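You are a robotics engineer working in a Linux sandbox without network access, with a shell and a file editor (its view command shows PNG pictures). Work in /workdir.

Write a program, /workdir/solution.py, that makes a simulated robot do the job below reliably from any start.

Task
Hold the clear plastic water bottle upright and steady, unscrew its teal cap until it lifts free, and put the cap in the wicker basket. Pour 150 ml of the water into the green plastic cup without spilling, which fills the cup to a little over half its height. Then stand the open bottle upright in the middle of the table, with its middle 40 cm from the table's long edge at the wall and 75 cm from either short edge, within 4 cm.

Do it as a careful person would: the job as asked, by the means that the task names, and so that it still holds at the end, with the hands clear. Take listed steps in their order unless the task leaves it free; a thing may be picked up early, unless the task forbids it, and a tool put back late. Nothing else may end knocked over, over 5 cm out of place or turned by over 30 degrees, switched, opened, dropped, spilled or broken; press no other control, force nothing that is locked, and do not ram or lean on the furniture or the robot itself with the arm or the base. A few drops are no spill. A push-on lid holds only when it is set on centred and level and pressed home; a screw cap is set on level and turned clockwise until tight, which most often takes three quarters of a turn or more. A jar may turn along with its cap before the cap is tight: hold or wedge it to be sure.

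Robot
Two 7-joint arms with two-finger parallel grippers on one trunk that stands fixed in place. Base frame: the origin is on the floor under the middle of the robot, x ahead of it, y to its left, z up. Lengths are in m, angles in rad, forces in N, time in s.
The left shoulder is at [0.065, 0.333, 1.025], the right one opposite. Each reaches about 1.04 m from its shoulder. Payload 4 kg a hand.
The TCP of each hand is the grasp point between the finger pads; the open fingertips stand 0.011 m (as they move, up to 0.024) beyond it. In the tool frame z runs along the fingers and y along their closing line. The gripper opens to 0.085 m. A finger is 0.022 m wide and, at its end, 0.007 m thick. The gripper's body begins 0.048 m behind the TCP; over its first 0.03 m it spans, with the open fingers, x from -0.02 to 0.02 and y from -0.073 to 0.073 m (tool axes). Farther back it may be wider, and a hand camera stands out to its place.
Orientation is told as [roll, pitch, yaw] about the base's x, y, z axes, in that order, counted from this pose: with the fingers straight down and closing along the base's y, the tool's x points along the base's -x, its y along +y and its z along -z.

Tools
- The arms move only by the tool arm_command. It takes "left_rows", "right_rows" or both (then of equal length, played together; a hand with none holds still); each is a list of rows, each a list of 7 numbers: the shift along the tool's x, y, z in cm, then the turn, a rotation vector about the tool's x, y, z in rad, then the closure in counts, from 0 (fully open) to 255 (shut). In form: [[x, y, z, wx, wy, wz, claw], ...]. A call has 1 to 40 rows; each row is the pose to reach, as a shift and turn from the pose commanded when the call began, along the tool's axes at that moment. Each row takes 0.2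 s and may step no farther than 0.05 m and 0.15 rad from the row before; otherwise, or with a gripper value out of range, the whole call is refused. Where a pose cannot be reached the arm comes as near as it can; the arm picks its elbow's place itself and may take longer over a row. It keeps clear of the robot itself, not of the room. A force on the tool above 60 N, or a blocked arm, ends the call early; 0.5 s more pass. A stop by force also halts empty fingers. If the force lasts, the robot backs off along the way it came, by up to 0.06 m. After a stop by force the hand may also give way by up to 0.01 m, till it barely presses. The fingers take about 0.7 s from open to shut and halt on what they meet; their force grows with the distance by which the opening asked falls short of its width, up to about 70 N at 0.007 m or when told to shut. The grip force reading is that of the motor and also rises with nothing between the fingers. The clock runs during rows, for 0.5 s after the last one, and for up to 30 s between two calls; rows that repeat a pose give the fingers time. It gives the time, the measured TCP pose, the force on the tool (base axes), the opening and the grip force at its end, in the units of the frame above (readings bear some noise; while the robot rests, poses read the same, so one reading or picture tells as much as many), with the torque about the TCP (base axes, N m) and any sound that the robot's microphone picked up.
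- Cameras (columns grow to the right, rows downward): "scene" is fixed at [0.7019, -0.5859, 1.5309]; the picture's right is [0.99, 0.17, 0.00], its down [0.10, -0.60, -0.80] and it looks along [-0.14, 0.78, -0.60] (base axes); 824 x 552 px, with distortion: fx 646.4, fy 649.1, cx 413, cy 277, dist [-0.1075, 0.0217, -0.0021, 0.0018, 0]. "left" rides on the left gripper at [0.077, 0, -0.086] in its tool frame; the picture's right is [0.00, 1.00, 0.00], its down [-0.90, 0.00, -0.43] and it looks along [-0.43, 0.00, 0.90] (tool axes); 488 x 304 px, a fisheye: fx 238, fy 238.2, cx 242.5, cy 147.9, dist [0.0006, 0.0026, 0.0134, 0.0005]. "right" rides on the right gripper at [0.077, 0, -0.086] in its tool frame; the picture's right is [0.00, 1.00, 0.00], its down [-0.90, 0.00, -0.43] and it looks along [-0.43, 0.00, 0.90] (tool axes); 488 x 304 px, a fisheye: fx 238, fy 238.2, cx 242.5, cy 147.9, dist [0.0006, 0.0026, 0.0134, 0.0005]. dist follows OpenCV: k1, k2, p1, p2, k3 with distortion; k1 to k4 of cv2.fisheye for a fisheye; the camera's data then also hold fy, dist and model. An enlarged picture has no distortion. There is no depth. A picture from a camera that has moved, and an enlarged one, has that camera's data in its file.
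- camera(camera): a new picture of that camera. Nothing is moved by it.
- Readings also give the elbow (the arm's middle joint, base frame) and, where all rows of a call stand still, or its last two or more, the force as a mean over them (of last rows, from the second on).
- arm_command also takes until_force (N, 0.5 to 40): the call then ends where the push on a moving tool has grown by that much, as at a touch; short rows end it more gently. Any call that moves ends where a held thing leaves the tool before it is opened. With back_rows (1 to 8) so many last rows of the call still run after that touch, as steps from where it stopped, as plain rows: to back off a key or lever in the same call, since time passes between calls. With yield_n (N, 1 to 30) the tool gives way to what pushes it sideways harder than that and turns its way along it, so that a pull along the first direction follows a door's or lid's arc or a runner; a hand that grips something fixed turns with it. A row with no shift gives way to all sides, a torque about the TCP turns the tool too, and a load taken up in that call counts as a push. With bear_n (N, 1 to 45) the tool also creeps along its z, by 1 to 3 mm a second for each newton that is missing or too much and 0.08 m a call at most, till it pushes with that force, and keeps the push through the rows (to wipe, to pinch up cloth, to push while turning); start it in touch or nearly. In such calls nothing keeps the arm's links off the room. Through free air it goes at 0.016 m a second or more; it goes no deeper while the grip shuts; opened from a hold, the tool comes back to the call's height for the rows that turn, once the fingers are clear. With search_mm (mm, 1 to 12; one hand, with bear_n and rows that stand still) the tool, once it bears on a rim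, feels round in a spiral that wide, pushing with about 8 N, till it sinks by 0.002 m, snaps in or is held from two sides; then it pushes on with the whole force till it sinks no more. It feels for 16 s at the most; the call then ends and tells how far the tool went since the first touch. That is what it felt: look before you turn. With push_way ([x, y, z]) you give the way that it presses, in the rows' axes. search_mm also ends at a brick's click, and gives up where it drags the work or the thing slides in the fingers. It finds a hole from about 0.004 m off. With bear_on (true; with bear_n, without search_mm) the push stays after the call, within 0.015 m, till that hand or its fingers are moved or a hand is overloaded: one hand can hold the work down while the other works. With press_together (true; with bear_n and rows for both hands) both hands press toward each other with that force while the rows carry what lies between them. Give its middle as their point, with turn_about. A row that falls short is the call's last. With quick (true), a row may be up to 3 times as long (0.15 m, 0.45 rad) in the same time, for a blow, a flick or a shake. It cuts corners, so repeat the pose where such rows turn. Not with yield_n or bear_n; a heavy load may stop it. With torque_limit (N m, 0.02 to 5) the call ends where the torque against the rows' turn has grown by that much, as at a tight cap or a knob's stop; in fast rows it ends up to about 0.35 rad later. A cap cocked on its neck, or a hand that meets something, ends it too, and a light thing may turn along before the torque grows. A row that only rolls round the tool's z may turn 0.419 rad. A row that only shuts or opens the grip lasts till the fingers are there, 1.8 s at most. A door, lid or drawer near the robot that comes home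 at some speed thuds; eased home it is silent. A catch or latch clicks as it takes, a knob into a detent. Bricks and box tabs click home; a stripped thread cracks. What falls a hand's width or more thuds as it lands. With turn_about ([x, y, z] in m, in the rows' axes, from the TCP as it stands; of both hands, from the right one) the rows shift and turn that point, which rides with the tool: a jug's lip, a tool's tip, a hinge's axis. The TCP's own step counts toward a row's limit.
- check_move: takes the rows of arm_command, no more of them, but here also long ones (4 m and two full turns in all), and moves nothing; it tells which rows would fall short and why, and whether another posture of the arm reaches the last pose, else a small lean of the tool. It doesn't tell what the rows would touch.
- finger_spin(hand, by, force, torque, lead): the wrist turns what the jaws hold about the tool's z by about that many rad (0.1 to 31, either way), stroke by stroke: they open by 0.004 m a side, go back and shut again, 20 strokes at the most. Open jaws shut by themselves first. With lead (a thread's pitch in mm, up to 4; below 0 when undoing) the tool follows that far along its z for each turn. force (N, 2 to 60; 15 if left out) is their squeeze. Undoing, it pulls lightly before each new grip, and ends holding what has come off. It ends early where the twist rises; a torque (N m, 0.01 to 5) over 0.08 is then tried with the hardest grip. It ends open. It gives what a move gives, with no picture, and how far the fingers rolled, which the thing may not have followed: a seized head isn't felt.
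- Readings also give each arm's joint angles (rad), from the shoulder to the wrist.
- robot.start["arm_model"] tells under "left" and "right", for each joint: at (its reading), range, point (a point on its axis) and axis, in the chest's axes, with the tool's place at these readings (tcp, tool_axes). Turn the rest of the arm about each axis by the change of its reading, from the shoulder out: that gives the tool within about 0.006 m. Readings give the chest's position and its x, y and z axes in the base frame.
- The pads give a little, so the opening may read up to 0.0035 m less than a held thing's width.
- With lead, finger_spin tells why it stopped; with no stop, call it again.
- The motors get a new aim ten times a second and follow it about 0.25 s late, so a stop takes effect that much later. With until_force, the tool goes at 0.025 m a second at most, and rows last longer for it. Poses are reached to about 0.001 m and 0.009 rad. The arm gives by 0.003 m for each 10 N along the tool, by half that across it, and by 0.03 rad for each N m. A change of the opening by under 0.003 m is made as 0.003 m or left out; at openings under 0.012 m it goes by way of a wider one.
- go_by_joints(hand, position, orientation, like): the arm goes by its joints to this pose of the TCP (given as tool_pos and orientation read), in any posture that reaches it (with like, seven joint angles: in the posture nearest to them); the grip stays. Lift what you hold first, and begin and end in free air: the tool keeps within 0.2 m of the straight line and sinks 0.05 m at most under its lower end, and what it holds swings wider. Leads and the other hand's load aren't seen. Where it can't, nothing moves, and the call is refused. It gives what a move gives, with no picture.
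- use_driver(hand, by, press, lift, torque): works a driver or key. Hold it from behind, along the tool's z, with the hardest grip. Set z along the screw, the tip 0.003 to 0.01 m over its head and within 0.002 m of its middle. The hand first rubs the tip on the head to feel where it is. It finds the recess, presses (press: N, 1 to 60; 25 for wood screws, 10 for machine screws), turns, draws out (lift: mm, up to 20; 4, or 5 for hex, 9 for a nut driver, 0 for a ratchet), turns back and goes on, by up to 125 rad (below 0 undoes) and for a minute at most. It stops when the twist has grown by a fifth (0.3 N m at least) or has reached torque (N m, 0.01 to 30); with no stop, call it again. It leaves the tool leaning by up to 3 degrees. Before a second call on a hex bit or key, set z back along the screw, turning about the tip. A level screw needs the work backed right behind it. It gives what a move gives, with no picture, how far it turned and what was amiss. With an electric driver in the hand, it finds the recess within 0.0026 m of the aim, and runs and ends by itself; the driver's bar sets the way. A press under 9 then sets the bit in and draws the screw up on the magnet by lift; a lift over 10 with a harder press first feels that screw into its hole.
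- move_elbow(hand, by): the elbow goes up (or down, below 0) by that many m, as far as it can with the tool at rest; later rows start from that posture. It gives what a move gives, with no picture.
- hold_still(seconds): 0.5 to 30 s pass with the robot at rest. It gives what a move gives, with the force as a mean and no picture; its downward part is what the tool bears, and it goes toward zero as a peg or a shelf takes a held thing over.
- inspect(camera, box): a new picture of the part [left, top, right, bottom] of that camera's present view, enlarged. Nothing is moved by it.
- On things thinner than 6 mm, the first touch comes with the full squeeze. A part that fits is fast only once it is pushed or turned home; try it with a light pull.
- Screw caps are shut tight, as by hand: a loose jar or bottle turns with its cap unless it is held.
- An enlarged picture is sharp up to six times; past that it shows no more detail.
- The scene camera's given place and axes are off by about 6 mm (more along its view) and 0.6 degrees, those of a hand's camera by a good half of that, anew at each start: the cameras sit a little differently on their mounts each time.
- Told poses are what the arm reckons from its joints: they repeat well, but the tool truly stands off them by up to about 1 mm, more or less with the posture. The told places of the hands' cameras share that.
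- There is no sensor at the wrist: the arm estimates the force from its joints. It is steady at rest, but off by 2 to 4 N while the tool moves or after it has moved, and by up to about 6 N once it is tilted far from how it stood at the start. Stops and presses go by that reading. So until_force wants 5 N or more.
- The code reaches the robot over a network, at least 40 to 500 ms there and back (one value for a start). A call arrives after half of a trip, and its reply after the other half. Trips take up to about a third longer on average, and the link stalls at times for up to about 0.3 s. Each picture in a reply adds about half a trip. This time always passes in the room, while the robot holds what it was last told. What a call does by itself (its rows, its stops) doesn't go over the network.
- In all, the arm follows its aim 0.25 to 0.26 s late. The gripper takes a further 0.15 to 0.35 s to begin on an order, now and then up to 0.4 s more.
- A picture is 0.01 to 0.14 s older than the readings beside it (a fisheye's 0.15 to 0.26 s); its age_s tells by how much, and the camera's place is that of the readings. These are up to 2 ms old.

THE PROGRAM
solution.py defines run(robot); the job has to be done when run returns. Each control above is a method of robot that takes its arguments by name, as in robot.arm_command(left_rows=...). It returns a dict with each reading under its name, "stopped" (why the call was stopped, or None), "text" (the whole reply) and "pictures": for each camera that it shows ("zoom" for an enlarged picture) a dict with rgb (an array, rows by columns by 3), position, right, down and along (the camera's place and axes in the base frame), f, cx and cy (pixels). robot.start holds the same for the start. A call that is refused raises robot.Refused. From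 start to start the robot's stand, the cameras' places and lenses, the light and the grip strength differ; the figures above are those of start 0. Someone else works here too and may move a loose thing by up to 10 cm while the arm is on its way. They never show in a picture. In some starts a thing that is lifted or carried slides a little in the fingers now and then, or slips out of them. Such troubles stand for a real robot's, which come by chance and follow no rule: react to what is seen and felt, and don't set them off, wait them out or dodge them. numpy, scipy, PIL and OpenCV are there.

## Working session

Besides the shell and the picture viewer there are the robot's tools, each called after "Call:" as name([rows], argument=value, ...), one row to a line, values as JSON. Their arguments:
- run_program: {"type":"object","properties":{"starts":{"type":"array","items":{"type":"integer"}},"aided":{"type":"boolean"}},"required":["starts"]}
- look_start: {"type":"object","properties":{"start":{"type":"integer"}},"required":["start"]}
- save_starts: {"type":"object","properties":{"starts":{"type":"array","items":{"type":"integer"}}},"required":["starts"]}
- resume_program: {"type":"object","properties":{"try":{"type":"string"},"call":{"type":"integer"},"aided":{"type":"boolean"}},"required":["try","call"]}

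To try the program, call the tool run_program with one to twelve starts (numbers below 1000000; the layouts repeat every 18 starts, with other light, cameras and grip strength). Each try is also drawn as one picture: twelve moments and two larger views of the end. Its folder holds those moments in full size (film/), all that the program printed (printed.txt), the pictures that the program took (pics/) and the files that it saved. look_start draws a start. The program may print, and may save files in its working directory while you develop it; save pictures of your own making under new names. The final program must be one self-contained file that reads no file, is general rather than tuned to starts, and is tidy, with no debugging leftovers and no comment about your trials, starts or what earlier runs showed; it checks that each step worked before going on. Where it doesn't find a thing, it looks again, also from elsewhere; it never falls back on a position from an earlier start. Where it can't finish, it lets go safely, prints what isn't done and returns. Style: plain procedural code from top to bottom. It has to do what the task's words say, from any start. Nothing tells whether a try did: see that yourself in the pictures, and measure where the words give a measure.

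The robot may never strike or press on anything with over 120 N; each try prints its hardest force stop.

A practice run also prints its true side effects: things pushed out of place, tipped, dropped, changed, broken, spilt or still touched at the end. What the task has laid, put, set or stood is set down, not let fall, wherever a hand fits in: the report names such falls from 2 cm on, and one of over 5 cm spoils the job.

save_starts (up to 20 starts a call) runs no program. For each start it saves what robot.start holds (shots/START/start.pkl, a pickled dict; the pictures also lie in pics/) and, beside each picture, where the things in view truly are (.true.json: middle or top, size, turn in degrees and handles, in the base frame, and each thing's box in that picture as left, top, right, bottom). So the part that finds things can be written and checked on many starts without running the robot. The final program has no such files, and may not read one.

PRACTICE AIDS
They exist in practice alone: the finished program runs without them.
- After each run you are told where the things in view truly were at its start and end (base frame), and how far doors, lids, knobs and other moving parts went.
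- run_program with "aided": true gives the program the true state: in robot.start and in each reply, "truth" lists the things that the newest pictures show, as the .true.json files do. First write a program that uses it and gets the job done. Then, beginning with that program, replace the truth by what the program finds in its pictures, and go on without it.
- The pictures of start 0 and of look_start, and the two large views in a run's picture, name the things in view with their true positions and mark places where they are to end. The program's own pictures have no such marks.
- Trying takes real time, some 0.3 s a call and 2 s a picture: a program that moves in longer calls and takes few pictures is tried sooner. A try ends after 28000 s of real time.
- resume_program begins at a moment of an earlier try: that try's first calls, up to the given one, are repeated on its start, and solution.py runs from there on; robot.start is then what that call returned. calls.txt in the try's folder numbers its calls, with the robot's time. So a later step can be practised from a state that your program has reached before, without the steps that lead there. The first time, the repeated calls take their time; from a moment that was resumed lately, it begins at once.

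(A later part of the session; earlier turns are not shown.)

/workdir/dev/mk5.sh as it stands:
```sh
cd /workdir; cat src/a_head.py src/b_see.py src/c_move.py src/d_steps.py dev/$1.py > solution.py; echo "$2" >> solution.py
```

Call:
run_program(starts=[20,21,22,23,24,25,26,27,28,29], aided=true)

```text
start 20: the program ran to its end; ended at 194 s after 125 calls; force stops 0; side effects: none; picture: runs/053_start20/film.png
truly, at the start (base frame, m): water bottle middle [0.67, 0.07, 0.906], turned -90.0 degrees; plastic cup middle [0.67, -0.13, 0.84], turned -90.0 degrees; wooden table top [0.85, 0.1, 0.79], turned -90.0 degrees; bottle cap middle [0.67, 0.07, 1.018], turned -90.0 degrees
truly, at the end (base frame, m): water bottle middle [0.679, 0.078, 0.906], turned -82.0 degrees; plastic cup middle [0.67, -0.13, 0.84], turned -90.0 degrees; wooden table top [0.85, 0.1, 0.79], turned -90.0 degrees; bottle cap middle [0.679, 0.078, 1.018], turned -82.0 degrees; wicker basket middle [0.65, 0.35, 0.845], turned 0.0 degrees; lotion bottle middle [1.109, 0.007, 0.884], turned -88.0 degrees; powder bottle middle [1.111, 0.126, 0.863], turned -87.0 degrees; bottle cap middle [1.111, 0.126, 0.94], turned -87.0 degrees; lotion bottle middle [1.085, 0.252, 0.877], turned -90.0 degrees; nail brush middle [0.95, 0.42, 0.807], turned -20.0 degrees; bottle cap middle [1.109, 0.007, 0.975], turned -88.0 degrees; flip lid middle [1.085, 0.252, 0.969], turned to -0.0 degrees (shut 0.0, open 150.0)
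truly, parts that move: flip lid turns from 0 (shut) to 150 (open) degrees: -0 at the start, -0 to -0 on the way, -0 at the end
30 -2.0:7 -1.9:8 -1.8:8 -1.8:7 -1.7:7 -1.4:7 -1.4:8 -1.3:7 -1.3:8 -0.8:8 -0.8:8 -0.5:8 -0.4:8 -0.4:7 -0.3:8 -0.2:7 -0.1:7 0.4:8 0.5:8 0.5:8 0.9:8 1.0:7 1.2:8 1.2:8 1.3:8 1.6:9 1.7:9 1.8:9 1.8:9 1.8:9

start 21: the program ran to its end; ended at 169 s after 125 calls; force stops 0; side effects: none; picture: runs/053_start21/film.png
truly, at the start (base frame, m): water bottle middle [0.67, 0.12, 0.906], turned -90.0 degrees; plastic cup middle [0.67, -0.08, 0.84], turned -90.0 degrees; wooden table top [0.85, 0.15, 0.79], turned -90.0 degrees; bottle cap middle [0.67, 0.12, 1.018], turned -90.0 degrees
truly, at the end (base frame, m): water bottle middle [0.679, 0.123, 0.906], turned -84.0 degrees; plastic cup middle [0.67, -0.08, 0.84], turned -90.0 degrees; wooden table top [0.85, 0.15, 0.79], turned -90.0 degrees; bottle cap middle [0.679, 0.123, 1.018], turned -84.0 degrees; wicker basket middle [0.65, 0.4, 0.845], turned 0.0 degrees; lotion bottle middle [1.109, 0.057, 0.884], turned -88.0 degrees; powder bottle middle [1.111, 0.176, 0.863], turned -87.0 degrees; bottle cap middle [1.111, 0.176, 0.94], turned -87.0 degrees; lotion bottle middle [1.085, 0.302, 0.877], turned -90.0 degrees; bottle cap middle [1.109, 0.057, 0.975], turned -88.0 degrees; nail brush middle [0.95, 0.47, 0.807], turned -20.0 degrees
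30 -2.0:8 -1.8:6 -1.6:7 -1.6:7 -1.4:7 -1.1:7 -0.9:7 -0.9:7 -0.7:7 -0.3:8 0.1:7 0.1:7 0.3:7 0.3:7 0.3:7 0.4:7 0.5:8 0.5:8 0.5:8 0.6:8 0.7:7 0.8:8 0.9:8 1.0:8 1.0:9 1.1:8 1.5:8 1.6:9 1.6:9 1.8:8

start 22: the program ran to its end; ended at 178 s after 125 calls; force stops 0; side effects: none; picture: runs/053_start22/film.png
truly, at the start (base frame, m): water bottle middle [0.62, 0.07, 0.906], turned -90.0 degrees; plastic cup middle [0.62, -0.13, 0.84], turned -90.0 degrees; wooden table top [0.8, 0.1, 0.79], turned -90.0 degrees; bottle cap middle [0.62, 0.07, 1.018], turned -90.0 degrees; wicker basket middle [0.6, 0.35, 0.845], turned 0.0 degrees
truly, at the end (base frame, m): water bottle middle [0.629, 0.075, 0.906], turned -89.0 degrees; plastic cup middle [0.62, -0.13, 0.84], turned -90.0 degrees; wooden table top [0.8, 0.1, 0.79], turned -90.0 degrees; bottle cap middle [0.629, 0.075, 1.018], turned -89.0 degrees; wicker basket middle [0.6, 0.35, 0.845], turned 0.0 degrees; lotion bottle middle [1.059, 0.007, 0.884], turned -88.0 degrees; powder bottle middle [1.061, 0.126, 0.863], turned -87.0 degrees; bottle cap middle [1.061, 0.126, 0.94], turned -87.0 degrees; lotion bottle middle [1.035, 0.252, 0.877], turned -90.0 degrees; bottle cap middle [1.059, 0.007, 0.975], turned -88.0 degrees; nail brush middle [0.9, 0.42, 0.807], turned -20.0 degrees; flip lid middle [1.035, 0.252, 0.969], turned to -0.0 degrees (shut 0.0, open 150.0)
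truly, parts that move: flip lid turns from 0 (shut) to 150 (open) degrees: -0 at the start, -0 to -0 on the way, -0 at the end
30 -2.0:7 -1.9:7 -1.7:8 -1.7:7 -1.6:7 -1.5:7 -1.5:7 -1.5:6 -1.3:7 -1.3:7 -1.2:7 -1.1:6 -0.9:7 -0.9:6 -0.8:7 -0.8:7 -0.7:7 -0.6:7 -0.6:7 -0.4:8 -0.3:7 0.0:6 1.2:7 1.3:8 1.4:8 1.4:7 1.6:7 1.8:8 1.9:9 2.0:8

start 23: the program ran to its end; ended at 163 s after 125 calls; force stops 0; side effects: none; picture: runs/053_start23/film.png
truly, at the start (base frame, m): water bottle middle [0.67, 0.07, 0.906], turned -90.0 degrees; plastic cup middle [0.67, -0.13, 0.84], turned -90.0 degrees; wooden table top [0.85, 0.1, 0.79], turned -90.0 degrees; bottle cap middle [0.67, 0.07, 1.018], turned -90.0 degrees; wicker basket middle [0.65, 0.35, 0.845], turned 0.0 degrees
truly, at the end (base frame, m): water bottle middle [0.678, 0.072, 0.906], turned -84.0 degrees; plastic cup middle [0.67, -0.13, 0.84], turned -90.0 degrees; wooden table top [0.85, 0.1, 0.79], turned -90.0 degrees; bottle cap middle [0.678, 0.072, 1.018], turned -84.0 degrees; wicker basket middle [0.65, 0.35, 0.845], turned 0.0 degrees; lotion bottle middle [1.109, 0.007, 0.884], turned -88.0 degrees; powder bottle middle [1.111, 0.126, 0.863], turned -87.0 degrees; bottle cap middle [1.111, 0.126, 0.94], turned -87.0 degrees; bottle cap middle [1.109, 0.007, 0.975], turned -88.0 degrees; lotion bottle middle [1.085, 0.252, 0.877], turned -90.0 degrees; nail brush middle [0.95, 0.42, 0.807], turned -20.0 degrees
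30 -2.0:8 -1.8:8 -1.7:8 -1.5:7 -1.3:8 -1.3:8 -1.1:7 -0.7:8 -0.6:8 -0.5:8 -0.4:8 -0.3:7 -0.3:7 -0.1:8 -0.1:8 -0.0:7 0.2:8 0.3:8 0.4:8 0.8:8 0.8:9 0.8:8 1.0:8 1.0:8 1.0:9 1.1:8 1.1:8 1.1:8 1.6:8 1.6:9

start 24: the program ran to its end; ended at 193 s after 125 calls; force stops 0; side effects: none; picture: runs/053_start24/film.png
truly, at the start (base frame, m): water bottle middle [0.67, 0.12, 0.906], turned -90.0 degrees; plastic cup middle [0.67, -0.08, 0.84], turned -90.0 degrees; wooden table top [0.85, 0.15, 0.79], turned -90.0 degrees; bottle cap middle [0.67, 0.12, 1.018], turned -90.0 degrees
truly, at the end (base frame, m): water bottle middle [0.68, 0.12, 0.906], turned -87.0 degrees; plastic cup middle [0.67, -0.08, 0.84], turned -90.0 degrees; wooden table top [0.85, 0.15, 0.79], turned -90.0 degrees; bottle cap middle [0.68, 0.12, 1.018], turned -87.0 degrees; wicker basket middle [0.65, 0.4, 0.845], turned 0.0 degrees; lotion bottle middle [1.109, 0.057, 0.884], turned -88.0 degrees; powder bottle middle [1.111, 0.176, 0.863], turned -87.0 degrees; bottle cap middle [1.111, 0.176, 0.94], turned -87.0 degrees; bottle cap middle [1.109, 0.057, 0.975], turned -88.0 degrees; lotion bottle middle [1.085, 0.302, 0.877], turned -90.0 degrees; nail brush middle [0.95, 0.47, 0.807], turned -20.0 degrees
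30 -1.8:7 -1.8:7 -1.7:7 -1.6:7 -1.5:7 -1.2:8 -1.2:7 -0.9:7 -0.8:7 -0.6:6 -0.5:7 -0.5:7 -0.5:8 -0.3:7 -0.1:8 -0.1:8 0.0:8 0.4:7 0.6:8 0.8:9 0.8:8 0.9:8 0.9:9 1.2:8 1.2:8 1.3:9 1.4:8 1.6:9 1.6:8 1.9:8

start 25: the program ran to its end; ended at 189 s after 125 calls; force stops 0; side effects: none; picture: runs/053_start25/film.png
truly, at the start (base frame, m): water bottle middle [0.62, 0.07, 0.906], turned -90.0 degrees; plastic cup middle [0.62, -0.13, 0.84], turned -90.0 degrees; wooden table top [0.8, 0.1, 0.79], turned -90.0 degrees; bottle cap middle [0.62, 0.07, 1.018], turned -90.0 degrees
truly, at the end (base frame, m): water bottle middle [0.63, 0.067, 0.906], turned -88.0 degrees; plastic cup middle [0.62, -0.13, 0.84], turned -90.0 degrees; wooden table top [0.8, 0.1, 0.79], turned -90.0 degrees; bottle cap middle [0.63, 0.067, 1.018], turned -88.0 degrees; wicker basket middle [0.6, 0.35, 0.845], turned 0.0 degrees; lotion bottle middle [1.059, 0.007, 0.884], turned -88.0 degrees; powder bottle middle [1.061, 0.126, 0.863], turned -87.0 degrees; bottle cap middle [1.061, 0.126, 0.94], turned -87.0 degrees; bottle cap middle [1.059, 0.007, 0.975], turned -88.0 degrees; lotion bottle middle [1.035, 0.252, 0.877], turned -90.0 degrees
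30 -1.9:8 -1.5:7 -1.5:7 -1.5:8 -1.2:7 -1.1:7 -0.9:8 -0.8:7 -0.8:7 -0.7:8 -0.7:7 -0.6:7 -0.1:7 0.0:7 0.1:8 0.2:8 0.8:8 1.1:9 1.1:9 1.2:9 1.2:9 1.2:8 1.4:9 1.4:9 1.4:8 1.8:8 1.8:9 1.8:8 1.9:9 1.9:8

start 26: the program ran to its end; ended at 172 s after 125 calls; force stops 0; side effects: none; picture: runs/053_start26/film.png
truly, at the start (base frame, m): water bottle middle [0.67, 0.07, 0.906], turned -90.0 degrees; plastic cup middle [0.67, -0.13, 0.84], turned -90.0 degrees; wooden table top [0.85, 0.1, 0.79], turned -90.0 degrees; bottle cap middle [0.67, 0.07, 1.018], turned -90.0 degrees
truly, at the end (base frame, m): water bottle middle [0.68, 0.068, 0.906], turned -88.0 degrees; plastic cup middle [0.67, -0.13, 0.84], turned -90.0 degrees; wooden table top [0.85, 0.1, 0.79], turned -90.0 degrees; bottle cap middle [0.68, 0.068, 1.018], turned -88.0 degrees; wicker basket middle [0.65, 0.35, 0.845], turned 0.0 degrees; lotion bottle middle [1.109, 0.007, 0.884], turned -88.0 degrees; powder bottle middle [1.111, 0.126, 0.863], turned -87.0 degrees; bottle cap middle [1.111, 0.126, 0.94], turned -87.0 degrees; bottle cap middle [1.109, 0.007, 0.975], turned -88.0 degrees; lotion bottle middle [1.085, 0.252, 0.877], turned -90.0 degrees
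30 -1.6:7 -1.2:6 -1.2:7 -1.0:7 -0.9:6 -0.9:6 -0.7:7 -0.7:6 -0.6:7 -0.4:7 -0.3:7 -0.1:7 0.0:6 0.1:7 0.1:6 0.3:7 0.4:7 0.4:7 0.9:8 1.2:8 1.3:7 1.3:7 1.3:8 1.6:8 1.6:8 1.8:8 1.8:8 1.8:8 1.8:8 1.9:8

start 27: the program ran to its end; ended at 167 s after 125 calls; force stops 0; side effects: none; picture: runs/053_start27/film.png
truly, at the start (base frame, m): water bottle middle [0.62, 0.07, 0.906], turned -90.0 degrees; plastic cup middle [0.62, -0.13, 0.84], turned -90.0 degrees; wooden table top [0.8, 0.1, 0.79], turned -90.0 degrees; bottle cap middle [0.62, 0.07, 1.018], turned -90.0 degrees
truly, at the end (base frame, m): water bottle middle [0.628, 0.076, 0.906], turned -83.0 degrees; plastic cup middle [0.62, -0.13, 0.84], turned -90.0 degrees; wooden table top [0.8, 0.1, 0.79], turned -90.0 degrees; bottle cap middle [0.628, 0.076, 1.018], turned -83.0 degrees; wicker basket middle [0.6, 0.35, 0.845], turned 0.0 degrees; lotion bottle middle [1.059, 0.007, 0.884], turned -88.0 degrees; powder bottle middle [1.061, 0.126, 0.863], turned -87.0 degrees; bottle cap middle [1.061, 0.126, 0.94], turned -87.0 degrees; lotion bottle middle [1.035, 0.252, 0.877], turned -90.0 degrees; bottle cap middle [1.059, 0.007, 0.975], turned -88.0 degrees; nail brush middle [0.9, 0.42, 0.807], turned -20.0 degrees
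30 -1.9:8 -1.8:8 -1.7:7 -1.5:7 -1.5:7 -1.4:7 -1.4:7 -1.1:7 -0.8:7 -0.7:7 -0.5:7 -0.3:7 -0.0:8 0.1:8 0.1:7 0.5:8 0.5:8 0.7:7 0.9:8 0.9:8 1.0:8 1.3:7 1.4:8 1.5:9 1.5:9 1.6:9 1.7:9 1.8:9 1.9:9 1.9:8

start 28: the program ran to its end; ended at 185 s after 125 calls; force stops 0; side effects: none; picture: runs/053_start28/film.png
truly, at the start (base frame, m): water bottle middle [0.67, 0.07, 0.906], turned -90.0 degrees; plastic cup middle [0.67, -0.13, 0.84], turned -90.0 degrees; wooden table top [0.85, 0.1, 0.79], turned -90.0 degrees; bottle cap middle [0.67, 0.07, 1.018], turned -90.0 degrees
truly, at the end (base frame, m): water bottle middle [0.674, 0.089, 0.906], turned -71.0 degrees; plastic cup middle [0.67, -0.13, 0.84], turned -90.0 degrees; wooden table top [0.85, 0.1, 0.79], turned -90.0 degrees; bottle cap middle [0.674, 0.089, 1.018], turned -71.0 degrees; wicker basket middle [0.65, 0.35, 0.845], turned 0.0 degrees; nail brush middle [0.95, 0.42, 0.807], turned -20.0 degrees; powder bottle middle [1.111, 0.126, 0.863], turned -87.0 degrees; bottle cap middle [1.111, 0.126, 0.94], turned -87.0 degrees; lotion bottle middle [1.085, 0.252, 0.877], turned -90.0 degrees; lotion bottle middle [1.109, 0.007, 0.884], turned -88.0 degrees; flip lid middle [1.085, 0.252, 0.969], turned to -0.0 degrees (shut 0.0, open 150.0)
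truly, parts that move: flip lid turns from 0 (shut) to 150 (open) degrees: -0 at the start, -0 to -0 on the way, -0 at the end
30 -1.9:8 -1.8:6 -1.5:7 -1.4:7 -1.3:6 -1.2:7 -1.1:7 -1.1:7 -1.1:7 -1.0:7 -0.9:7 -0.8:7 -0.7:7 -0.6:7 -0.5:6 -0.4:7 -0.2:7 -0.1:7 -0.1:7 -0.0:7 0.3:7 0.5:7 0.6:7 0.7:7 0.9:7 1.0:7 1.3:6 1.7:8 1.8:9 1.9:8

start 29: the program ran to its end; ended at 170 s after 125 calls; force stops 0; side effects: none; picture: runs/053_start29/film.png
truly, at the start (base frame, m): water bottle middle [0.62, 0.07, 0.906], turned -90.0 degrees; plastic cup middle [0.62, -0.13, 0.84], turned -90.0 degrees; wooden table top [0.8, 0.1, 0.79], turned -90.0 degrees; bottle cap middle [0.62, 0.07, 1.018], turned -90.0 degrees
truly, at the end (base frame, m): water bottle middle [0.627, 0.103, 0.906], turned -56.0 degrees; plastic cup middle [0.62, -0.13, 0.84], turned -90.0 degrees; wooden table top [0.8, 0.1, 0.79], turned -90.0 degrees; bottle cap middle [0.627, 0.103, 1.018], turned -56.0 degrees; wicker basket middle [0.6, 0.35, 0.845], turned 0.0 degrees; nail brush middle [0.9, 0.42, 0.807], turned -20.0 degrees; lotion bottle middle [1.035, 0.252, 0.877], turned -90.0 degrees; powder bottle middle [1.061, 0.126, 0.863], turned -87.0 degrees; bottle cap middle [1.061, 0.126, 0.94], turned -87.0 degrees; flip lid middle [1.035, 0.252, 0.969], turned to -0.0 degrees (shut 0.0, open 150.0); lotion bottle middle [1.059, 0.007, 0.884], turned -88.0 degrees
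truly, parts that move: flip lid turns from 0 (shut) to 150 (open) degrees: -0 at the start, -0 to -0 on the way, -0 at the end
30 -1.9:8 -1.6:7 -1.5:8 -1.2:8 -1.2:7 -1.2:7 -1.2:8 -1.1:8 -0.9:7 -0.7:8 -0.6:8 -0.4:8 -0.2:8 -0.2:8 -0.1:7 -0.0:8 0.1:7 0.1:8 0.6:7 0.7:8 0.9:7 1.0:7 1.1:8 1.1:7 1.2:8 1.3:8 1.6:8 1.8:8 1.8:8 1.9:8
```

```bash
cd /workdir; sh dev/mk5.sh x17 "N=30; YAW=15; SIDE=0.5; SEQ=[68,64]"
```

```text
(no output)
```

Call:
run_program(starts=[20,21,22,23,24,25,26,27], aided=true)

```text
start 20: the program ran to its end; ended at 129 s after 73 calls; force stops 0; side effects: water bottle broken; picture: runs/054_start20/film.png
truly, at the start (base frame, m): water bottle middle [0.67, 0.07, 0.906], turned -90.0 degrees; plastic cup middle [0.67, -0.13, 0.84], turned -90.0 degrees; wooden table top [0.85, 0.1, 0.79], turned -90.0 degrees; bottle cap middle [0.67, 0.07, 1.018], turned -90.0 degrees
truly, at the end (base frame, m): water bottle middle [0.677, 0.074, 0.906], turned -91.0 degrees; plastic cup middle [0.67, -0.13, 0.84], turned -90.0 degrees; wooden table top [0.85, 0.1, 0.79], turned -90.0 degrees; bottle cap middle [0.677, 0.074, 1.018], turned -91.0 degrees; wicker basket middle [0.65, 0.35, 0.845], turned 0.0 degrees; lotion bottle middle [1.109, 0.007, 0.884], turned -88.0 degrees; powder bottle middle [1.111, 0.126, 0.863], turned -87.0 degrees; bottle cap middle [1.111, 0.126, 0.94], turned -87.0 degrees; lotion bottle middle [1.085, 0.252, 0.877], turned -90.0 degrees; bottle cap middle [1.109, 0.007, 0.975], turned -88.0 degrees; nail brush middle [0.95, 0.42, 0.807], turned -20.0 degrees
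ANOMALY 16 yaw -9.9 side 0.3 ['4.4/13', '4.0/0CRACK'] 
16 -13.2:14 -12.4:12 -10.5:13 -10.0:12 -6.3:11 -5.8:11 -4.0:9 -3.1:7 3.0:9 3.6:11 6.9:12 7.8:10 12.2:15 13.6:14 13.8:14 13.9:14

start 21: the program ran to its end; ended at 57 s after 33 calls; force stops 0; side effects: water bottle broken; picture: runs/054_start21/film.png
truly, at the start (base frame, m): water bottle middle [0.67, 0.12, 0.906], turned -90.0 degrees; plastic cup middle [0.67, -0.08, 0.84], turned -90.0 degrees; wooden table top [0.85, 0.15, 0.79], turned -90.0 degrees; bottle cap middle [0.67, 0.12, 1.018], turned -90.0 degrees
truly, at the end (base frame, m): water bottle middle [0.673, 0.121, 0.906], turned -87.0 degrees; plastic cup middle [0.67, -0.08, 0.84], turned -90.0 degrees; wooden table top [0.85, 0.15, 0.79], turned -90.0 degrees; bottle cap middle [0.673, 0.121, 1.018], turned -87.0 degrees; wicker basket middle [0.65, 0.4, 0.845], turned 0.0 degrees; lotion bottle middle [1.109, 0.057, 0.884], turned -88.0 degrees; powder bottle middle [1.111, 0.176, 0.863], turned -87.0 degrees; bottle cap middle [1.111, 0.176, 0.94], turned -87.0 degrees
ANOMALY 6 yaw 1.0 side 0.0 ['3.5/0CRACKS', '3.5/0'] 
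6 -15.0:16 -8.0:12 2.5:10 3.6:13 6.5:11 7.8:12

start 22: the program ran to its end; ended at 136 s after 85 calls; force stops 0; side effects: water bottle broken; picture: runs/054_start22/film.png
truly, at the start (base frame, m): water bottle middle [0.62, 0.07, 0.906], turned -90.0 degrees; plastic cup middle [0.62, -0.13, 0.84], turned -90.0 degrees; wooden table top [0.8, 0.1, 0.79], turned -90.0 degrees; bottle cap middle [0.62, 0.07, 1.018], turned -90.0 degrees; wicker basket middle [0.6, 0.35, 0.845], turned 0.0 degrees
truly, at the end (base frame, m): water bottle middle [0.628, 0.073, 0.906], turned -92.0 degrees; plastic cup middle [0.62, -0.13, 0.84], turned -90.0 degrees; wooden table top [0.8, 0.1, 0.79], turned -90.0 degrees; bottle cap middle [0.628, 0.073, 1.018], turned -92.0 degrees; wicker basket middle [0.6, 0.35, 0.845], turned 0.0 degrees; lotion bottle middle [1.059, 0.007, 0.884], turned -88.0 degrees; powder bottle middle [1.061, 0.126, 0.863], turned -87.0 degrees; bottle cap middle [1.061, 0.126, 0.94], turned -87.0 degrees; bottle cap middle [1.059, 0.007, 0.975], turned -88.0 degrees; lotion bottle middle [1.035, 0.252, 0.877], turned -90.0 degrees; nail brush middle [0.9, 0.42, 0.807], turned -20.0 degrees
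ANOMALY 19 yaw 14.4 side 0.4 ['2.8/0CRACKS', '2.8/0'] 
19 -12.4:13 -11.2:12 -9.9:12 -9.0:12 -6.9:10 -6.0:10 -6.0:10 -5.2:10 -4.6:9 -3.0:9 -2.5:7 0.2:8 9.2:13 9.9:11 10.4:12 10.4:12 12.3:11 13.8:11 14.7:16

start 23: the program ran to its end; ended at 81 s after 53 calls; force stops 0; side effects: water bottle broken; picture: runs/054_start23/film.png
truly, at the start (base frame, m): water bottle middle [0.67, 0.07, 0.906], turned -90.0 degrees; plastic cup middle [0.67, -0.13, 0.84], turned -90.0 degrees; wooden table top [0.85, 0.1, 0.79], turned -90.0 degrees; bottle cap middle [0.67, 0.07, 1.018], turned -90.0 degrees; wicker basket middle [0.65, 0.35, 0.845], turned 0.0 degrees
truly, at the end (base frame, m): water bottle middle [0.675, 0.071, 0.906], turned -90.0 degrees; plastic cup middle [0.67, -0.13, 0.84], turned -90.0 degrees; wooden table top [0.85, 0.1, 0.79], turned -90.0 degrees; bottle cap middle [0.675, 0.071, 1.018], turned -90.0 degrees; wicker basket middle [0.65, 0.35, 0.845], turned 0.0 degrees; lotion bottle middle [1.109, 0.007, 0.884], turned -88.0 degrees; powder bottle middle [1.111, 0.126, 0.863], turned -87.0 degrees; bottle cap middle [1.111, 0.126, 0.94], turned -87.0 degrees; bottle cap middle [1.109, 0.007, 0.975], turned -88.0 degrees
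ANOMALY 11 yaw -0.1 side 0.0 ['1.9/0CRACKS', '1.9/0'] 
11 -15.0:16 -10.9:14 -5.2:10 -4.9:10 -2.5:9 -1.9:9 2.3:9 6.1:11 8.2:13 8.4:13 12.0:14

start 24: the program ran to its end; ended at 96 s after 53 calls; force stops 0; side effects: water bottle broken; picture: runs/054_start24/film.png
truly, at the start (base frame, m): water bottle middle [0.67, 0.12, 0.906], turned -90.0 degrees; plastic cup middle [0.67, -0.08, 0.84], turned -90.0 degrees; wooden table top [0.85, 0.15, 0.79], turned -90.0 degrees; bottle cap middle [0.67, 0.12, 1.018], turned -90.0 degrees
truly, at the end (base frame, m): water bottle middle [0.675, 0.121, 0.906], turned -90.0 degrees; plastic cup middle [0.67, -0.08, 0.84], turned -90.0 degrees; wooden table top [0.85, 0.15, 0.79], turned -90.0 degrees; bottle cap middle [0.675, 0.121, 1.018], turned -90.0 degrees; wicker basket middle [0.65, 0.4, 0.845], turned 0.0 degrees; lotion bottle middle [1.109, 0.057, 0.884], turned -88.0 degrees; powder bottle middle [1.111, 0.176, 0.863], turned -87.0 degrees; bottle cap middle [1.111, 0.176, 0.94], turned -87.0 degrees; bottle cap middle [1.109, 0.057, 0.975], turned -88.0 degrees; lotion bottle middle [1.085, 0.302, 0.877], turned -90.0 degrees
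ANOMALY 11 yaw 0.2 side -0.4 ['2.4/0CRACKS', '2.4/0'] 
11 -12.8:13 -9.2:12 -6.0:11 -3.6:8 -2.6:8 -0.5:7 4.7:10 9.7:14 10.6:14 12.0:13 14.6:14

start 25: the program ran to its end; ended at 44 s after 21 calls; force stops 0; side effects: water bottle broken; picture: runs/054_start25/film.png
truly, at the start (base frame, m): water bottle middle [0.62, 0.07, 0.906], turned -90.0 degrees; plastic cup middle [0.62, -0.13, 0.84], turned -90.0 degrees; wooden table top [0.8, 0.1, 0.79], turned -90.0 degrees; bottle cap middle [0.62, 0.07, 1.018], turned -90.0 degrees
truly, at the end (base frame, m): water bottle middle [0.622, 0.07, 0.906], turned -91.0 degrees; plastic cup middle [0.62, -0.13, 0.84], turned -90.0 degrees; wooden table top [0.8, 0.1, 0.79], turned -90.0 degrees; bottle cap middle [0.622, 0.07, 1.018], turned -91.0 degrees; wicker basket middle [0.6, 0.35, 0.845], turned 0.0 degrees; lotion bottle middle [1.059, 0.007, 0.884], turned -88.0 degrees; powder bottle middle [1.061, 0.126, 0.863], turned -87.0 degrees; bottle cap middle [1.061, 0.126, 0.94], turned -87.0 degrees
ANOMALY 3 yaw -14.3 side 0.4 ['4.2/14', '4.2/0CRACK'] 
3 -6.7:10 10.4:14 13.6:14

start 26: the program ran to its end; ended at 43 s after 22 calls; force stops 0; side effects: none; picture: runs/054_start26/film.png
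truly, at the start (base frame, m): water bottle middle [0.67, 0.07, 0.906], turned -90.0 degrees; plastic cup middle [0.67, -0.13, 0.84], turned -90.0 degrees; wooden table top [0.85, 0.1, 0.79], turned -90.0 degrees; bottle cap middle [0.67, 0.07, 1.018], turned -90.0 degrees
truly, at the end (base frame, m): water bottle middle [0.671, 0.071, 0.906], turned -90.0 degrees; plastic cup middle [0.67, -0.13, 0.84], turned -90.0 degrees; wooden table top [0.85, 0.1, 0.79], turned -90.0 degrees; bottle cap middle [0.671, 0.071, 1.018], turned -90.0 degrees; wicker basket middle [0.65, 0.35, 0.845], turned 0.0 degrees; lotion bottle middle [1.109, 0.007, 0.884], turned -88.0 degrees; powder bottle middle [1.111, 0.126, 0.863], turned -87.0 degrees; bottle cap middle [1.111, 0.126, 0.94], turned -87.0 degrees
ANOMALY 3 yaw -0.8 side -0.2 ['2.7/0S', '2.7/0'] 
3 -6.6:10 -5.4:10 8.8:9

start 27: the program ran to its end; ended at 72 s after 45 calls; force stops 0; side effects: water bottle broken; picture: runs/054_start27/film.png
truly, at the start (base frame, m): water bottle middle [0.62, 0.07, 0.906], turned -90.0 degrees; plastic cup middle [0.62, -0.13, 0.84], turned -90.0 degrees; wooden table top [0.8, 0.1, 0.79], turned -90.0 degrees; bottle cap middle [0.62, 0.07, 1.018], turned -90.0 degrees
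truly, at the end (base frame, m): water bottle middle [0.625, 0.072, 0.906], turned -91.0 degrees; plastic cup middle [0.62, -0.13, 0.84], turned -90.0 degrees; wooden table top [0.8, 0.1, 0.79], turned -90.0 degrees; bottle cap middle [0.625, 0.072, 1.018], turned -91.0 degrees; wicker basket middle [0.6, 0.35, 0.845], turned 0.0 degrees; lotion bottle middle [1.059, 0.007, 0.884], turned -88.0 degrees; powder bottle middle [1.061, 0.126, 0.863], turned -87.0 degrees; bottle cap middle [1.061, 0.126, 0.94], turned -87.0 degrees; bottle cap middle [1.059, 0.007, 0.975], turned -88.0 degrees; lotion bottle middle [1.035, 0.252, 0.877], turned -90.0 degrees
ANOMALY 9 yaw -3.8 side -0.1 ['3.2/0CRACKS', '3.2/0'] 
9 -11.6:13 -8.1:12 -2.3:8 3.6:10 6.9:14 9.7:13 11.6:14 13.0:14 13.5:12
```

```bash
cd /workdir/src; wc -l *; cat build.sh; cat a_head.py
```

```text
   89 a_head.py
  226 b_see.py
    3 build.sh
  163 c_move.py
  375 d_steps.py
   54 z_debug.py
  910 total
cd /workdir/src
if [ "$1" = clean ]; then cat a_head.py b_see.py c_move.py d_steps.py > ../solution.py; else cat a_head.py b_see.py c_move.py d_steps.py z_debug.py > ../solution.py; fi
python3 -m py_compile ../solution.py && echo built
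"""Open the water bottle, put its cap in the basket, pour 150 ml into the cup, stand the bottle mid-table.

The right hand holds the bottle from the side. The left hand surveys the table, unscrews the cap
and then watches the water line in the cup. Lengths are in m and places in the base frame; the
place of a standing thing is the middle of its foot.
"""
import warnings

import cv2
import numpy as np
from scipy.ndimage import map_coordinates
from scipy.optimize import least_squares
from scipy.spatial.transform import Rotation

UP = np.array([0.0, 0.0, 1.0])
FINGERS_DOWN = np.diag([-1.0, 1.0, -1.0])
CAMERA_AT, CAMERA_PITCH = np.array([0.077, 0.0, -0.086]), 0.4457
SHOULDERS = {'left': np.array([0.065, 0.333, 1.025]), 'right': np.array([0.065, -0.333, 1.025])}
WRIST_TO_TCP = 0.31

TABLE_LENGTH, TABLE_DEPTH = 1.5, 0.8
BOTTLE_RADIUS, BANDS = 0.0335, ((0.072, 0.081), (0.117, 0.128))
RING_HEIGHT, RING_RADII, MOUTH_HEIGHT, MOUTH_RADIUS = 0.2165, (0.0125, 0.016), 0.233, 0.0125
CAP_TOP, CAP_RADIUS = 0.236, 0.016
CUP_HEIGHT, RIM_RADIUS, CUP_INNER_RADIUS, CUP_TAPER, CUP_DEPTH = 0.0995, 0.0361, 0.0352, 0.088, 0.0965
BASKET_HALF, BASKET_HEIGHT = np.array([0.17, 0.11]), 0.11

# Lowest and highest hue (degrees), saturation and value.
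COLOURS = {'teal': ((168, 0.45, 30), (202, 2, 999)), 'green': ((75, 0.33, 4), (155, 2, 999)),
           'wood': ((22, 0.64, 35), (52, 2, 999)), 'wicker': ((18, 0.3, 12), (55, 0.64, 999)),
           'finger': ((-99, -1, -99), (999, 0.3, 55))}

GRIP_HEIGHT, BOTTLE_CLOSURE = 0.10, 68
WANTED_ML = 150

state = {}


class Stuck(Exception):
    """A step cannot be finished."""


class Slipped(Stuck):
    """What a hand held has left its fingers."""


# ---------------------------------------------------------------- geometry

def unit(v):
    return v / np.linalg.norm(v, axis=-1, keepdims=True)


def heading(angle):
    """Level unit vectors at these angles from the base's x."""
    return np.stack([np.cos(angle), np.sin(angle), np.zeros_like(angle)], -1)


def turned(axis, angle):
    return Rotation.from_rotvec(axis * angle).as_matrix()


def frame(z, x):
    """Axes with this z, and their x as near to the given one as can be."""
    z = unit(np.array(z, float))
    x = unit(x - z * np.dot(x, z))
    return np.c_[x, np.cross(z, x), z]


def grid(*ranges):
    return np.stack(np.meshgrid(*ranges, indexing='ij'), -1).reshape(-1, len(ranges))


def apart(a, b):
    """Level distance."""
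    return np.linalg.norm((a - b)[..., :2], axis=-1)


def tool_pose(hand):
    reading = state['reading']
    axes = Rotation.from_euler('xyz', reading[hand + '_orientation']).as_matrix() @ FINGERS_DOWN
    return np.array(reading[hand + '_tool_pos']), axes


def viewing_pose(eye, target, top):
    """Tool pose that puts its camera at eye, looking at target, with the picture's top towards top."""
    axes = frame(target - eye, top) @ turned(np.array([0.0, 1.0, 0.0]), CAMERA_PITCH)
    return eye - axes @ CAMERA_AT, axes
```

```bash
cd /workdir/src; cat b_see.py
```

```text
# ---------------------------------------------------------------- finding things in pictures

def pixels(pic, points):
    v = (points - pic['position']) @ np.array([pic['right'], pic['down'], pic['along']]).T
    depth = np.maximum(v[..., 2], 1e-3)
    x, y = v[..., 0] / depth, v[..., 1] / depth
    if pic.get('model') == 'fisheye':
        r = np.hypot(x, y) + 1e-9
        angle = np.arctan(r)
        scale = angle * np.polyval([*pic['dist'][::-1], 1], angle ** 2) / r
        x, y = x * scale, y * scale
    elif pic.get('dist') is not None:
        k1, k2, p1, p2, k3 = pic['dist']
        r2 = np.minimum(x * x + y * y, 2.0)
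        scale = np.polyval([k3, k2, k1, 1], r2)
        x, y = (x * scale + 2 * p1 * x * y + p2 * (r2 + 2 * x * x),
                y * scale + 2 * p2 * x * y + p1 * (r2 + 2 * y * y))
    return np.stack([pic['f'] * x + pic['cx'], pic.get('fy', pic['f']) * y + pic['cy']], -1)


def sample(pic, image, points):
    """The image's values where these points show; 0 outside the picture."""
    uv = pixels(pic, points)
    return map_coordinates(image, [uv[..., 1], uv[..., 0]], order=1)


def smooth(pic, sigma=0.7):
    return cv2.GaussianBlur(pic['rgb'].astype(np.float32), (0, 0), sigma)


def colour(pic, name):
    """How much each pixel has the named colour, from 0 to 1."""
    hsv = cv2.cvtColor(smooth(pic), cv2.COLOR_RGB2HSV)
    low, high = np.array(COLOURS[name], np.float32)
    return np.clip((np.minimum(hsv - low, high - hsv) / np.float32([12, 0.12, 8])).min(2) + 0.5, 0, 1)


def tealness(pic):
    red, green, blue = cv2.split(smooth(pic))
    return ((green + blue) / 2 - red) / 250


def fit_edges(pic, image, points, normals, axes, steps, first_reach=5):
    """The shift along axes that lays the points on edges where the image falls off along their normals."""
    shift = np.zeros(3)
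    for step, reach in zip(steps, (first_reach, 5, 5)):
        shifts = shift + step * grid(*[np.arange(-reach, reach + 1)] * len(axes)) @ axes
        at, across = points + shifts[:, None], normals * max(step, 0.0006)
        score = np.clip(sample(pic, image, at - across) - sample(pic, image, at + across), -0.5, 0.5).mean(1)
        shift = shifts[score.argmax()]
    return shift, score.max()


def sight_axes(pic, point):
    """Two axes across the line of sight and a longer one along it, where a picture tells least."""
    return frame(point - pic['position'], np.array(pic['right'])).T * [[1], [1], [2.5]]


def mount_error(pic, hand):
    """How far a hand's camera sits off its told place (tool axes), from the edges of the open finger pads."""
    edges = [([-8, 42.5, 10.5], [8, 42.5, 10.5], [0, 0.7, -0.7]), ([-10.6, 42.7, -24], [-10.6, 42.7, 7], [0.7, 0.7, 0]),
             ([11, 43.8, -24], [11, 43.8, 9], [0, -1, 0]), ([11, 49.3, -24], [11, 49.3, -3], [0, 1, 0]),
             ([11, 45, -26.4], [11, 49, -26.4], [0, 0, -1]), ([-11, 42.5, -25.9], [-11, 44, -25.9], [0, 0, 1])]
    points = np.concatenate([np.linspace(a, b, 8) for a, b, _ in edges]) / 1000
    normals = np.repeat([n for _, _, n in edges], 8, 0)
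    points, normals = (np.r_[v, v * [1, -1, 1]] for v in (points, normals))
    tcp, axes = tool_pose(hand)
    shift, score = fit_edges(pic, np.log(smooth(pic).max(2) + 10), tcp + points @ axes.T, normals @ axes.T,
                             axes.T * [[1], [1], [1.4]], (0.0018, 0.0006, 0.0002))
    return -axes.T @ shift if score > 0.3 else None


def find_table(pic):
    """The middle of the table top, from its outline in a hand's picture and its known length."""
    mask = cv2.morphologyEx((colour(pic, 'wood') > 0.5).astype(np.uint8), cv2.MORPH_OPEN, np.ones((3, 3)))
    outlines = [c for c in cv2.findContours(mask, cv2.RETR_EXTERNAL, cv2.CHAIN_APPROX_NONE)[0]
                if cv2.contourArea(c) > 300]
    if not outlines:
        return None
    lens = np.array([[pic['f'], 0, pic['cx']], [0, pic['fy'], pic['cy']], [0, 0, 1]])
    xy = cv2.fisheye.undistortPoints(np.concatenate(outlines).astype(float), lens, np.array(pic['dist'], float))[:, 0]
    rays = np.c_[xy, np.ones(len(xy))] @ np.array([pic['right'], pic['down'], pic['along']])
    middle, sides, _ = cv2.minAreaRect((rays[:, :2] / -rays[:, 2:]).astype(np.float32))
    height = TABLE_LENGTH / max(sides)
    if abs(min(sides) * height - TABLE_DEPTH) > 0.04:
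        return None
    return pic['position'] + height * np.array([*middle, -1])


def places(near, step):
    """Places on the table to try: round near, or all over it."""
    middle, half = (state['table'], (TABLE_DEPTH / 2, TABLE_LENGTH / 2)) if near is None else (near, (0.13, 0.13))
    return middle + grid(*[np.arange(-h, h, step) for h in half], [0.0])


def find_round_thing(pic, name, parts, near, least):
    """Where an upright round thing stands. Each part is a weight and marks as (to the camera, aside, up)."""
    feet = places(near, 0.005)
    front = unit((pic['position'] - feet) * [1, 1, 0])
    axes = np.stack([front, np.cross(UP, front), np.broadcast_to(UP, front.shape)], 1)
    image = colour(pic, name)
    score = sum(weight * sample(pic, image, feet[:, None] + marks @ axes).mean(1) for weight, marks in parts)
    best = (score > score.max() - 0.03) & (apart(feet, feet[score.argmax()]) < 0.03)
    return feet[best].mean(0) if score.max() > least else None


def arc(radius, height, degrees, count):
    return radius * heading(np.radians(np.linspace(-degrees, degrees, count))) + height * UP


def find_cap(pic, near=None, height=CAP_TOP - 0.008):
    """The place under the cap, which is at this height over the table."""
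    parts = [(1.0, arc(0.008, height, 144, 5)),
             (-1.0, np.r_[grid([0], [-0.026, 0.026], [height]), -arc(0.026, -height - 0.014, 70, 4),
                          arc(0.026, height - 0.018, 70, 4)])]
    return find_round_thing(pic, 'teal', parts, near, 0.85)


def find_bottle(pic, near=None):
    """The bottle by the two teal bands of its label; from afar or above, by its cap."""
    low, high = np.mean(BANDS, 1)
    parts = [(0.5, arc(BOTTLE_RADIUS, low, 40, 5)), (0.5, arc(BOTTLE_RADIUS, high, 40, 5)),
             (-1.0, arc(BOTTLE_RADIUS, (low + high) / 2, 50, 5)), (-0.7, arc(BOTTLE_RADIUS, low - 0.02, 50, 3)),
             (-0.7, grid([0], [-0.043, 0.043], [low, high]))]
    foot = find_round_thing(pic, 'teal', parts, near, 0.6)
    if foot is None and state['capped'] and pic['position'][2] > state['table'][2] + 2 * CAP_TOP:
        return find_cap(pic, near)
    return foot


def find_cup(pic, near=None):
    parts = [(0.5, arc(0.03, CUP_HEIGHT, 150, 6)), (0.5, np.r_[arc(0.025, 0.01, 70, 3), arc(0.028, 0.05, 80, 3)]),
             (-1.0, np.r_[-arc(0.045, -CUP_HEIGHT, 90, 5), arc(0.041, 0, 70, 3), arc(0.043, 0.05, 90, 2)])]
    return find_round_thing(pic, 'green', parts, near, 0.6)


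def find_basket(pic, near=None):
    """The basket's place and the angle of its long side. Parts out of view, or behind fingers or cap, don't count."""
    wicker = cv2.morphologyEx(colour(pic, 'wicker'), cv2.MORPH_CLOSE, np.ones((3, 3)))
    shown = 1 - cv2.dilate(np.maximum(colour(pic, 'finger'), colour(pic, 'teal')), None)
    image = cv2.blur((2 * wicker - 1) * shown, (3, 3))
    cells = state['table'] + 0.01 * grid(np.arange(-60, 61), np.arange(-90, 91), [0]).reshape(121, 181, 3)
    rim, floor = (sample(pic, image, cells + height * UP) for height in (BASKET_HEIGHT, 0.01))
    offsets = 0.01 * grid(np.arange(-22, 23), np.arange(-22, 23), [0]).reshape(45, 45, 3)
    possible = (abs(cells - state['table'])[..., :2] < [TABLE_DEPTH / 2 - 0.05, TABLE_LENGTH / 2 - 0.05]).all(-1)
    if near is not None:
        possible &= apart(cells, near) < 0.15
    best = (0.3, None)
    for angle in np.radians(np.arange(-90, 90, 5)):
        beyond = (abs(offsets @ turned(UP, angle))[..., :2] - BASKET_HALF).max(-1)
        top, foot, around = (np.float32(m / m.sum()) for m in (beyond < 0, beyond < -0.035, abs(beyond - 0.025) < 0.015))
        parts = ((rim, top), (np.minimum(floor, 0), foot), (-np.maximum(rim, 0) / 4, around))
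        score = possible * sum(cv2.filter2D(layer, -1, shape) for layer, shape in parts)
        if score.max() > best[0]:
            best = score.max(), np.r_[cells[np.unravel_index(score.argmax(), score.shape)], angle]
    return best[1]


def fit_label(pic, foot):
    """The upright bottle's foot, exactly, from a close view of the label's bands."""
    facing = frame(UP, pic['position'] - foot)
    points, normals = [], []
    for low, high in BANDS:
        ends = arc(BOTTLE_RADIUS, 0, np.degrees(np.arccos(BOTTLE_RADIUS / apart(pic['position'], foot))), 2)
        points += [arc(BOTTLE_RADIUS, low, 65, 9), arc(BOTTLE_RADIUS, high, 65, 9)]
        normals += [np.tile(-UP, (9, 1)), np.tile(UP, (9, 1))]
        points += [ends + height * UP for height in np.linspace(low + 0.002, high - 0.002, 4)]
        normals += [unit(ends)] * 4
    points.append(-arc(BOTTLE_RADIUS, -BANDS[1][1], 65, 9))
    normals.append(np.tile(UP, (9, 1)))
    shift, score = fit_edges(pic, tealness(pic), foot + np.concatenate(points) @ facing.T,
                             np.concatenate(normals) @ facing.T, sight_axes(pic, foot + 0.1 * UP),
                             (0.003, 0.001, 0.0003))
    return foot + shift, score


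def fit_cap(pic, top):
    """The middle of the cap's bright top face, seen from above."""
    rim = arc(CAP_RADIUS, 0, 175, 36)
    shift, score = fit_edges(pic, tealness(pic), top + rim, unit(rim), sight_axes(pic, top), (0.003, 0.001, 0.0003))
    return top + shift, score


def fit_rim(pic, rim):
    """The middle of the cup's rim, from its bright crest; the crest's size gives the distance."""
    image, out = smooth(pic)[..., 1], heading(np.linspace(0, 2 * np.pi, 120, endpoint=False))
    design = np.c_[out[:, :2], np.ones(len(out))]
    for reach in (0.009, 0.005, 0.003, 0.003):
        offsets = np.arange(-reach, reach, 0.0001)
        values = sample(pic, image, rim + out[:, None] * (RIM_RADIUS + offsets)[:, None])
        crest = np.minimum(values[:, 10:-10] - values[:, :-20], values[:, 10:-10] - values[:, 20:])
        found = offsets[10:-10][crest.argmax(1)]
        fit = least_squares(lambda x: design @ x - found, np.zeros(3), loss='cauchy', f_scale=0.0004)
        dx, dy, wider = fit.x
        rim = pic['position'] + (rim + [dx, dy, 0] - pic['position']) * RIM_RADIUS / (RIM_RADIUS + wider)
    return rim, np.mean(abs(fit.fun) < 0.0005)


def fit_ring(pic):
    """The place of the bottle's neck ring in the right hand's axes; it lies in the plane between the pads."""
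    tcp, axes = tool_pose('right')
    out = np.tile(np.roll(arc(1, 0, 172, 24), 1, axis=1), (2, 1))
    points = state['ring'] + out * np.repeat(RING_RADII, 24)[:, None]
    shift, score = fit_edges(pic, tealness(pic), tcp + points @ axes.T, out * np.repeat([-1, 1], 24)[:, None] @ axes.T,
                             axes.T[[0, 2]], (0.002, 0.0007, 0.0003), first_reach=22)
    return state['ring'] + axes.T @ shift, score


def water_in_cup(pic, rim):
    """Millilitres in the cup, from where the far wall's green gives way to the water's grey; 0 if none shows."""
    red, green, blue = cv2.split(smooth(pic, 1.0))
    image = np.clip((green - red) / (red + green + blue + 10), 0, 0.22)
    far_side = arc(1, 0, 65, 27) @ frame(UP, rim - pic['position']).T
    depths = np.arange(0.015, CUP_DEPTH, 0.0002)[:, None, None]
    wall = rim + (CUP_INNER_RADIUS - CUP_TAPER * depths) * far_side - depths * UP
    sight = pic['position'] - wall
    shown = apart(wall + sight * depths / sight[..., 2:], rim) < CUP_INNER_RADIUS - 0.0015
    profile = np.array([np.median(row[ok]) for row, ok in zip(sample(pic, image, wall), shown) if ok.sum() > 8])
    step = np.convolve(profile, np.repeat([-1, 1], 8) / 8, 'valid')
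    if step.max() < 0.05:
        return 0.0
    depth = depths[step.argmax() + 8].item() - 0.0001
    top, bottom = CUP_INNER_RADIUS - CUP_TAPER * depth, CUP_INNER_RADIUS - CUP_TAPER * CUP_DEPTH
    return 1e6 * np.pi / 3 * (CUP_DEPTH - depth) * (top * top + top * bottom + bottom * bottom)
```

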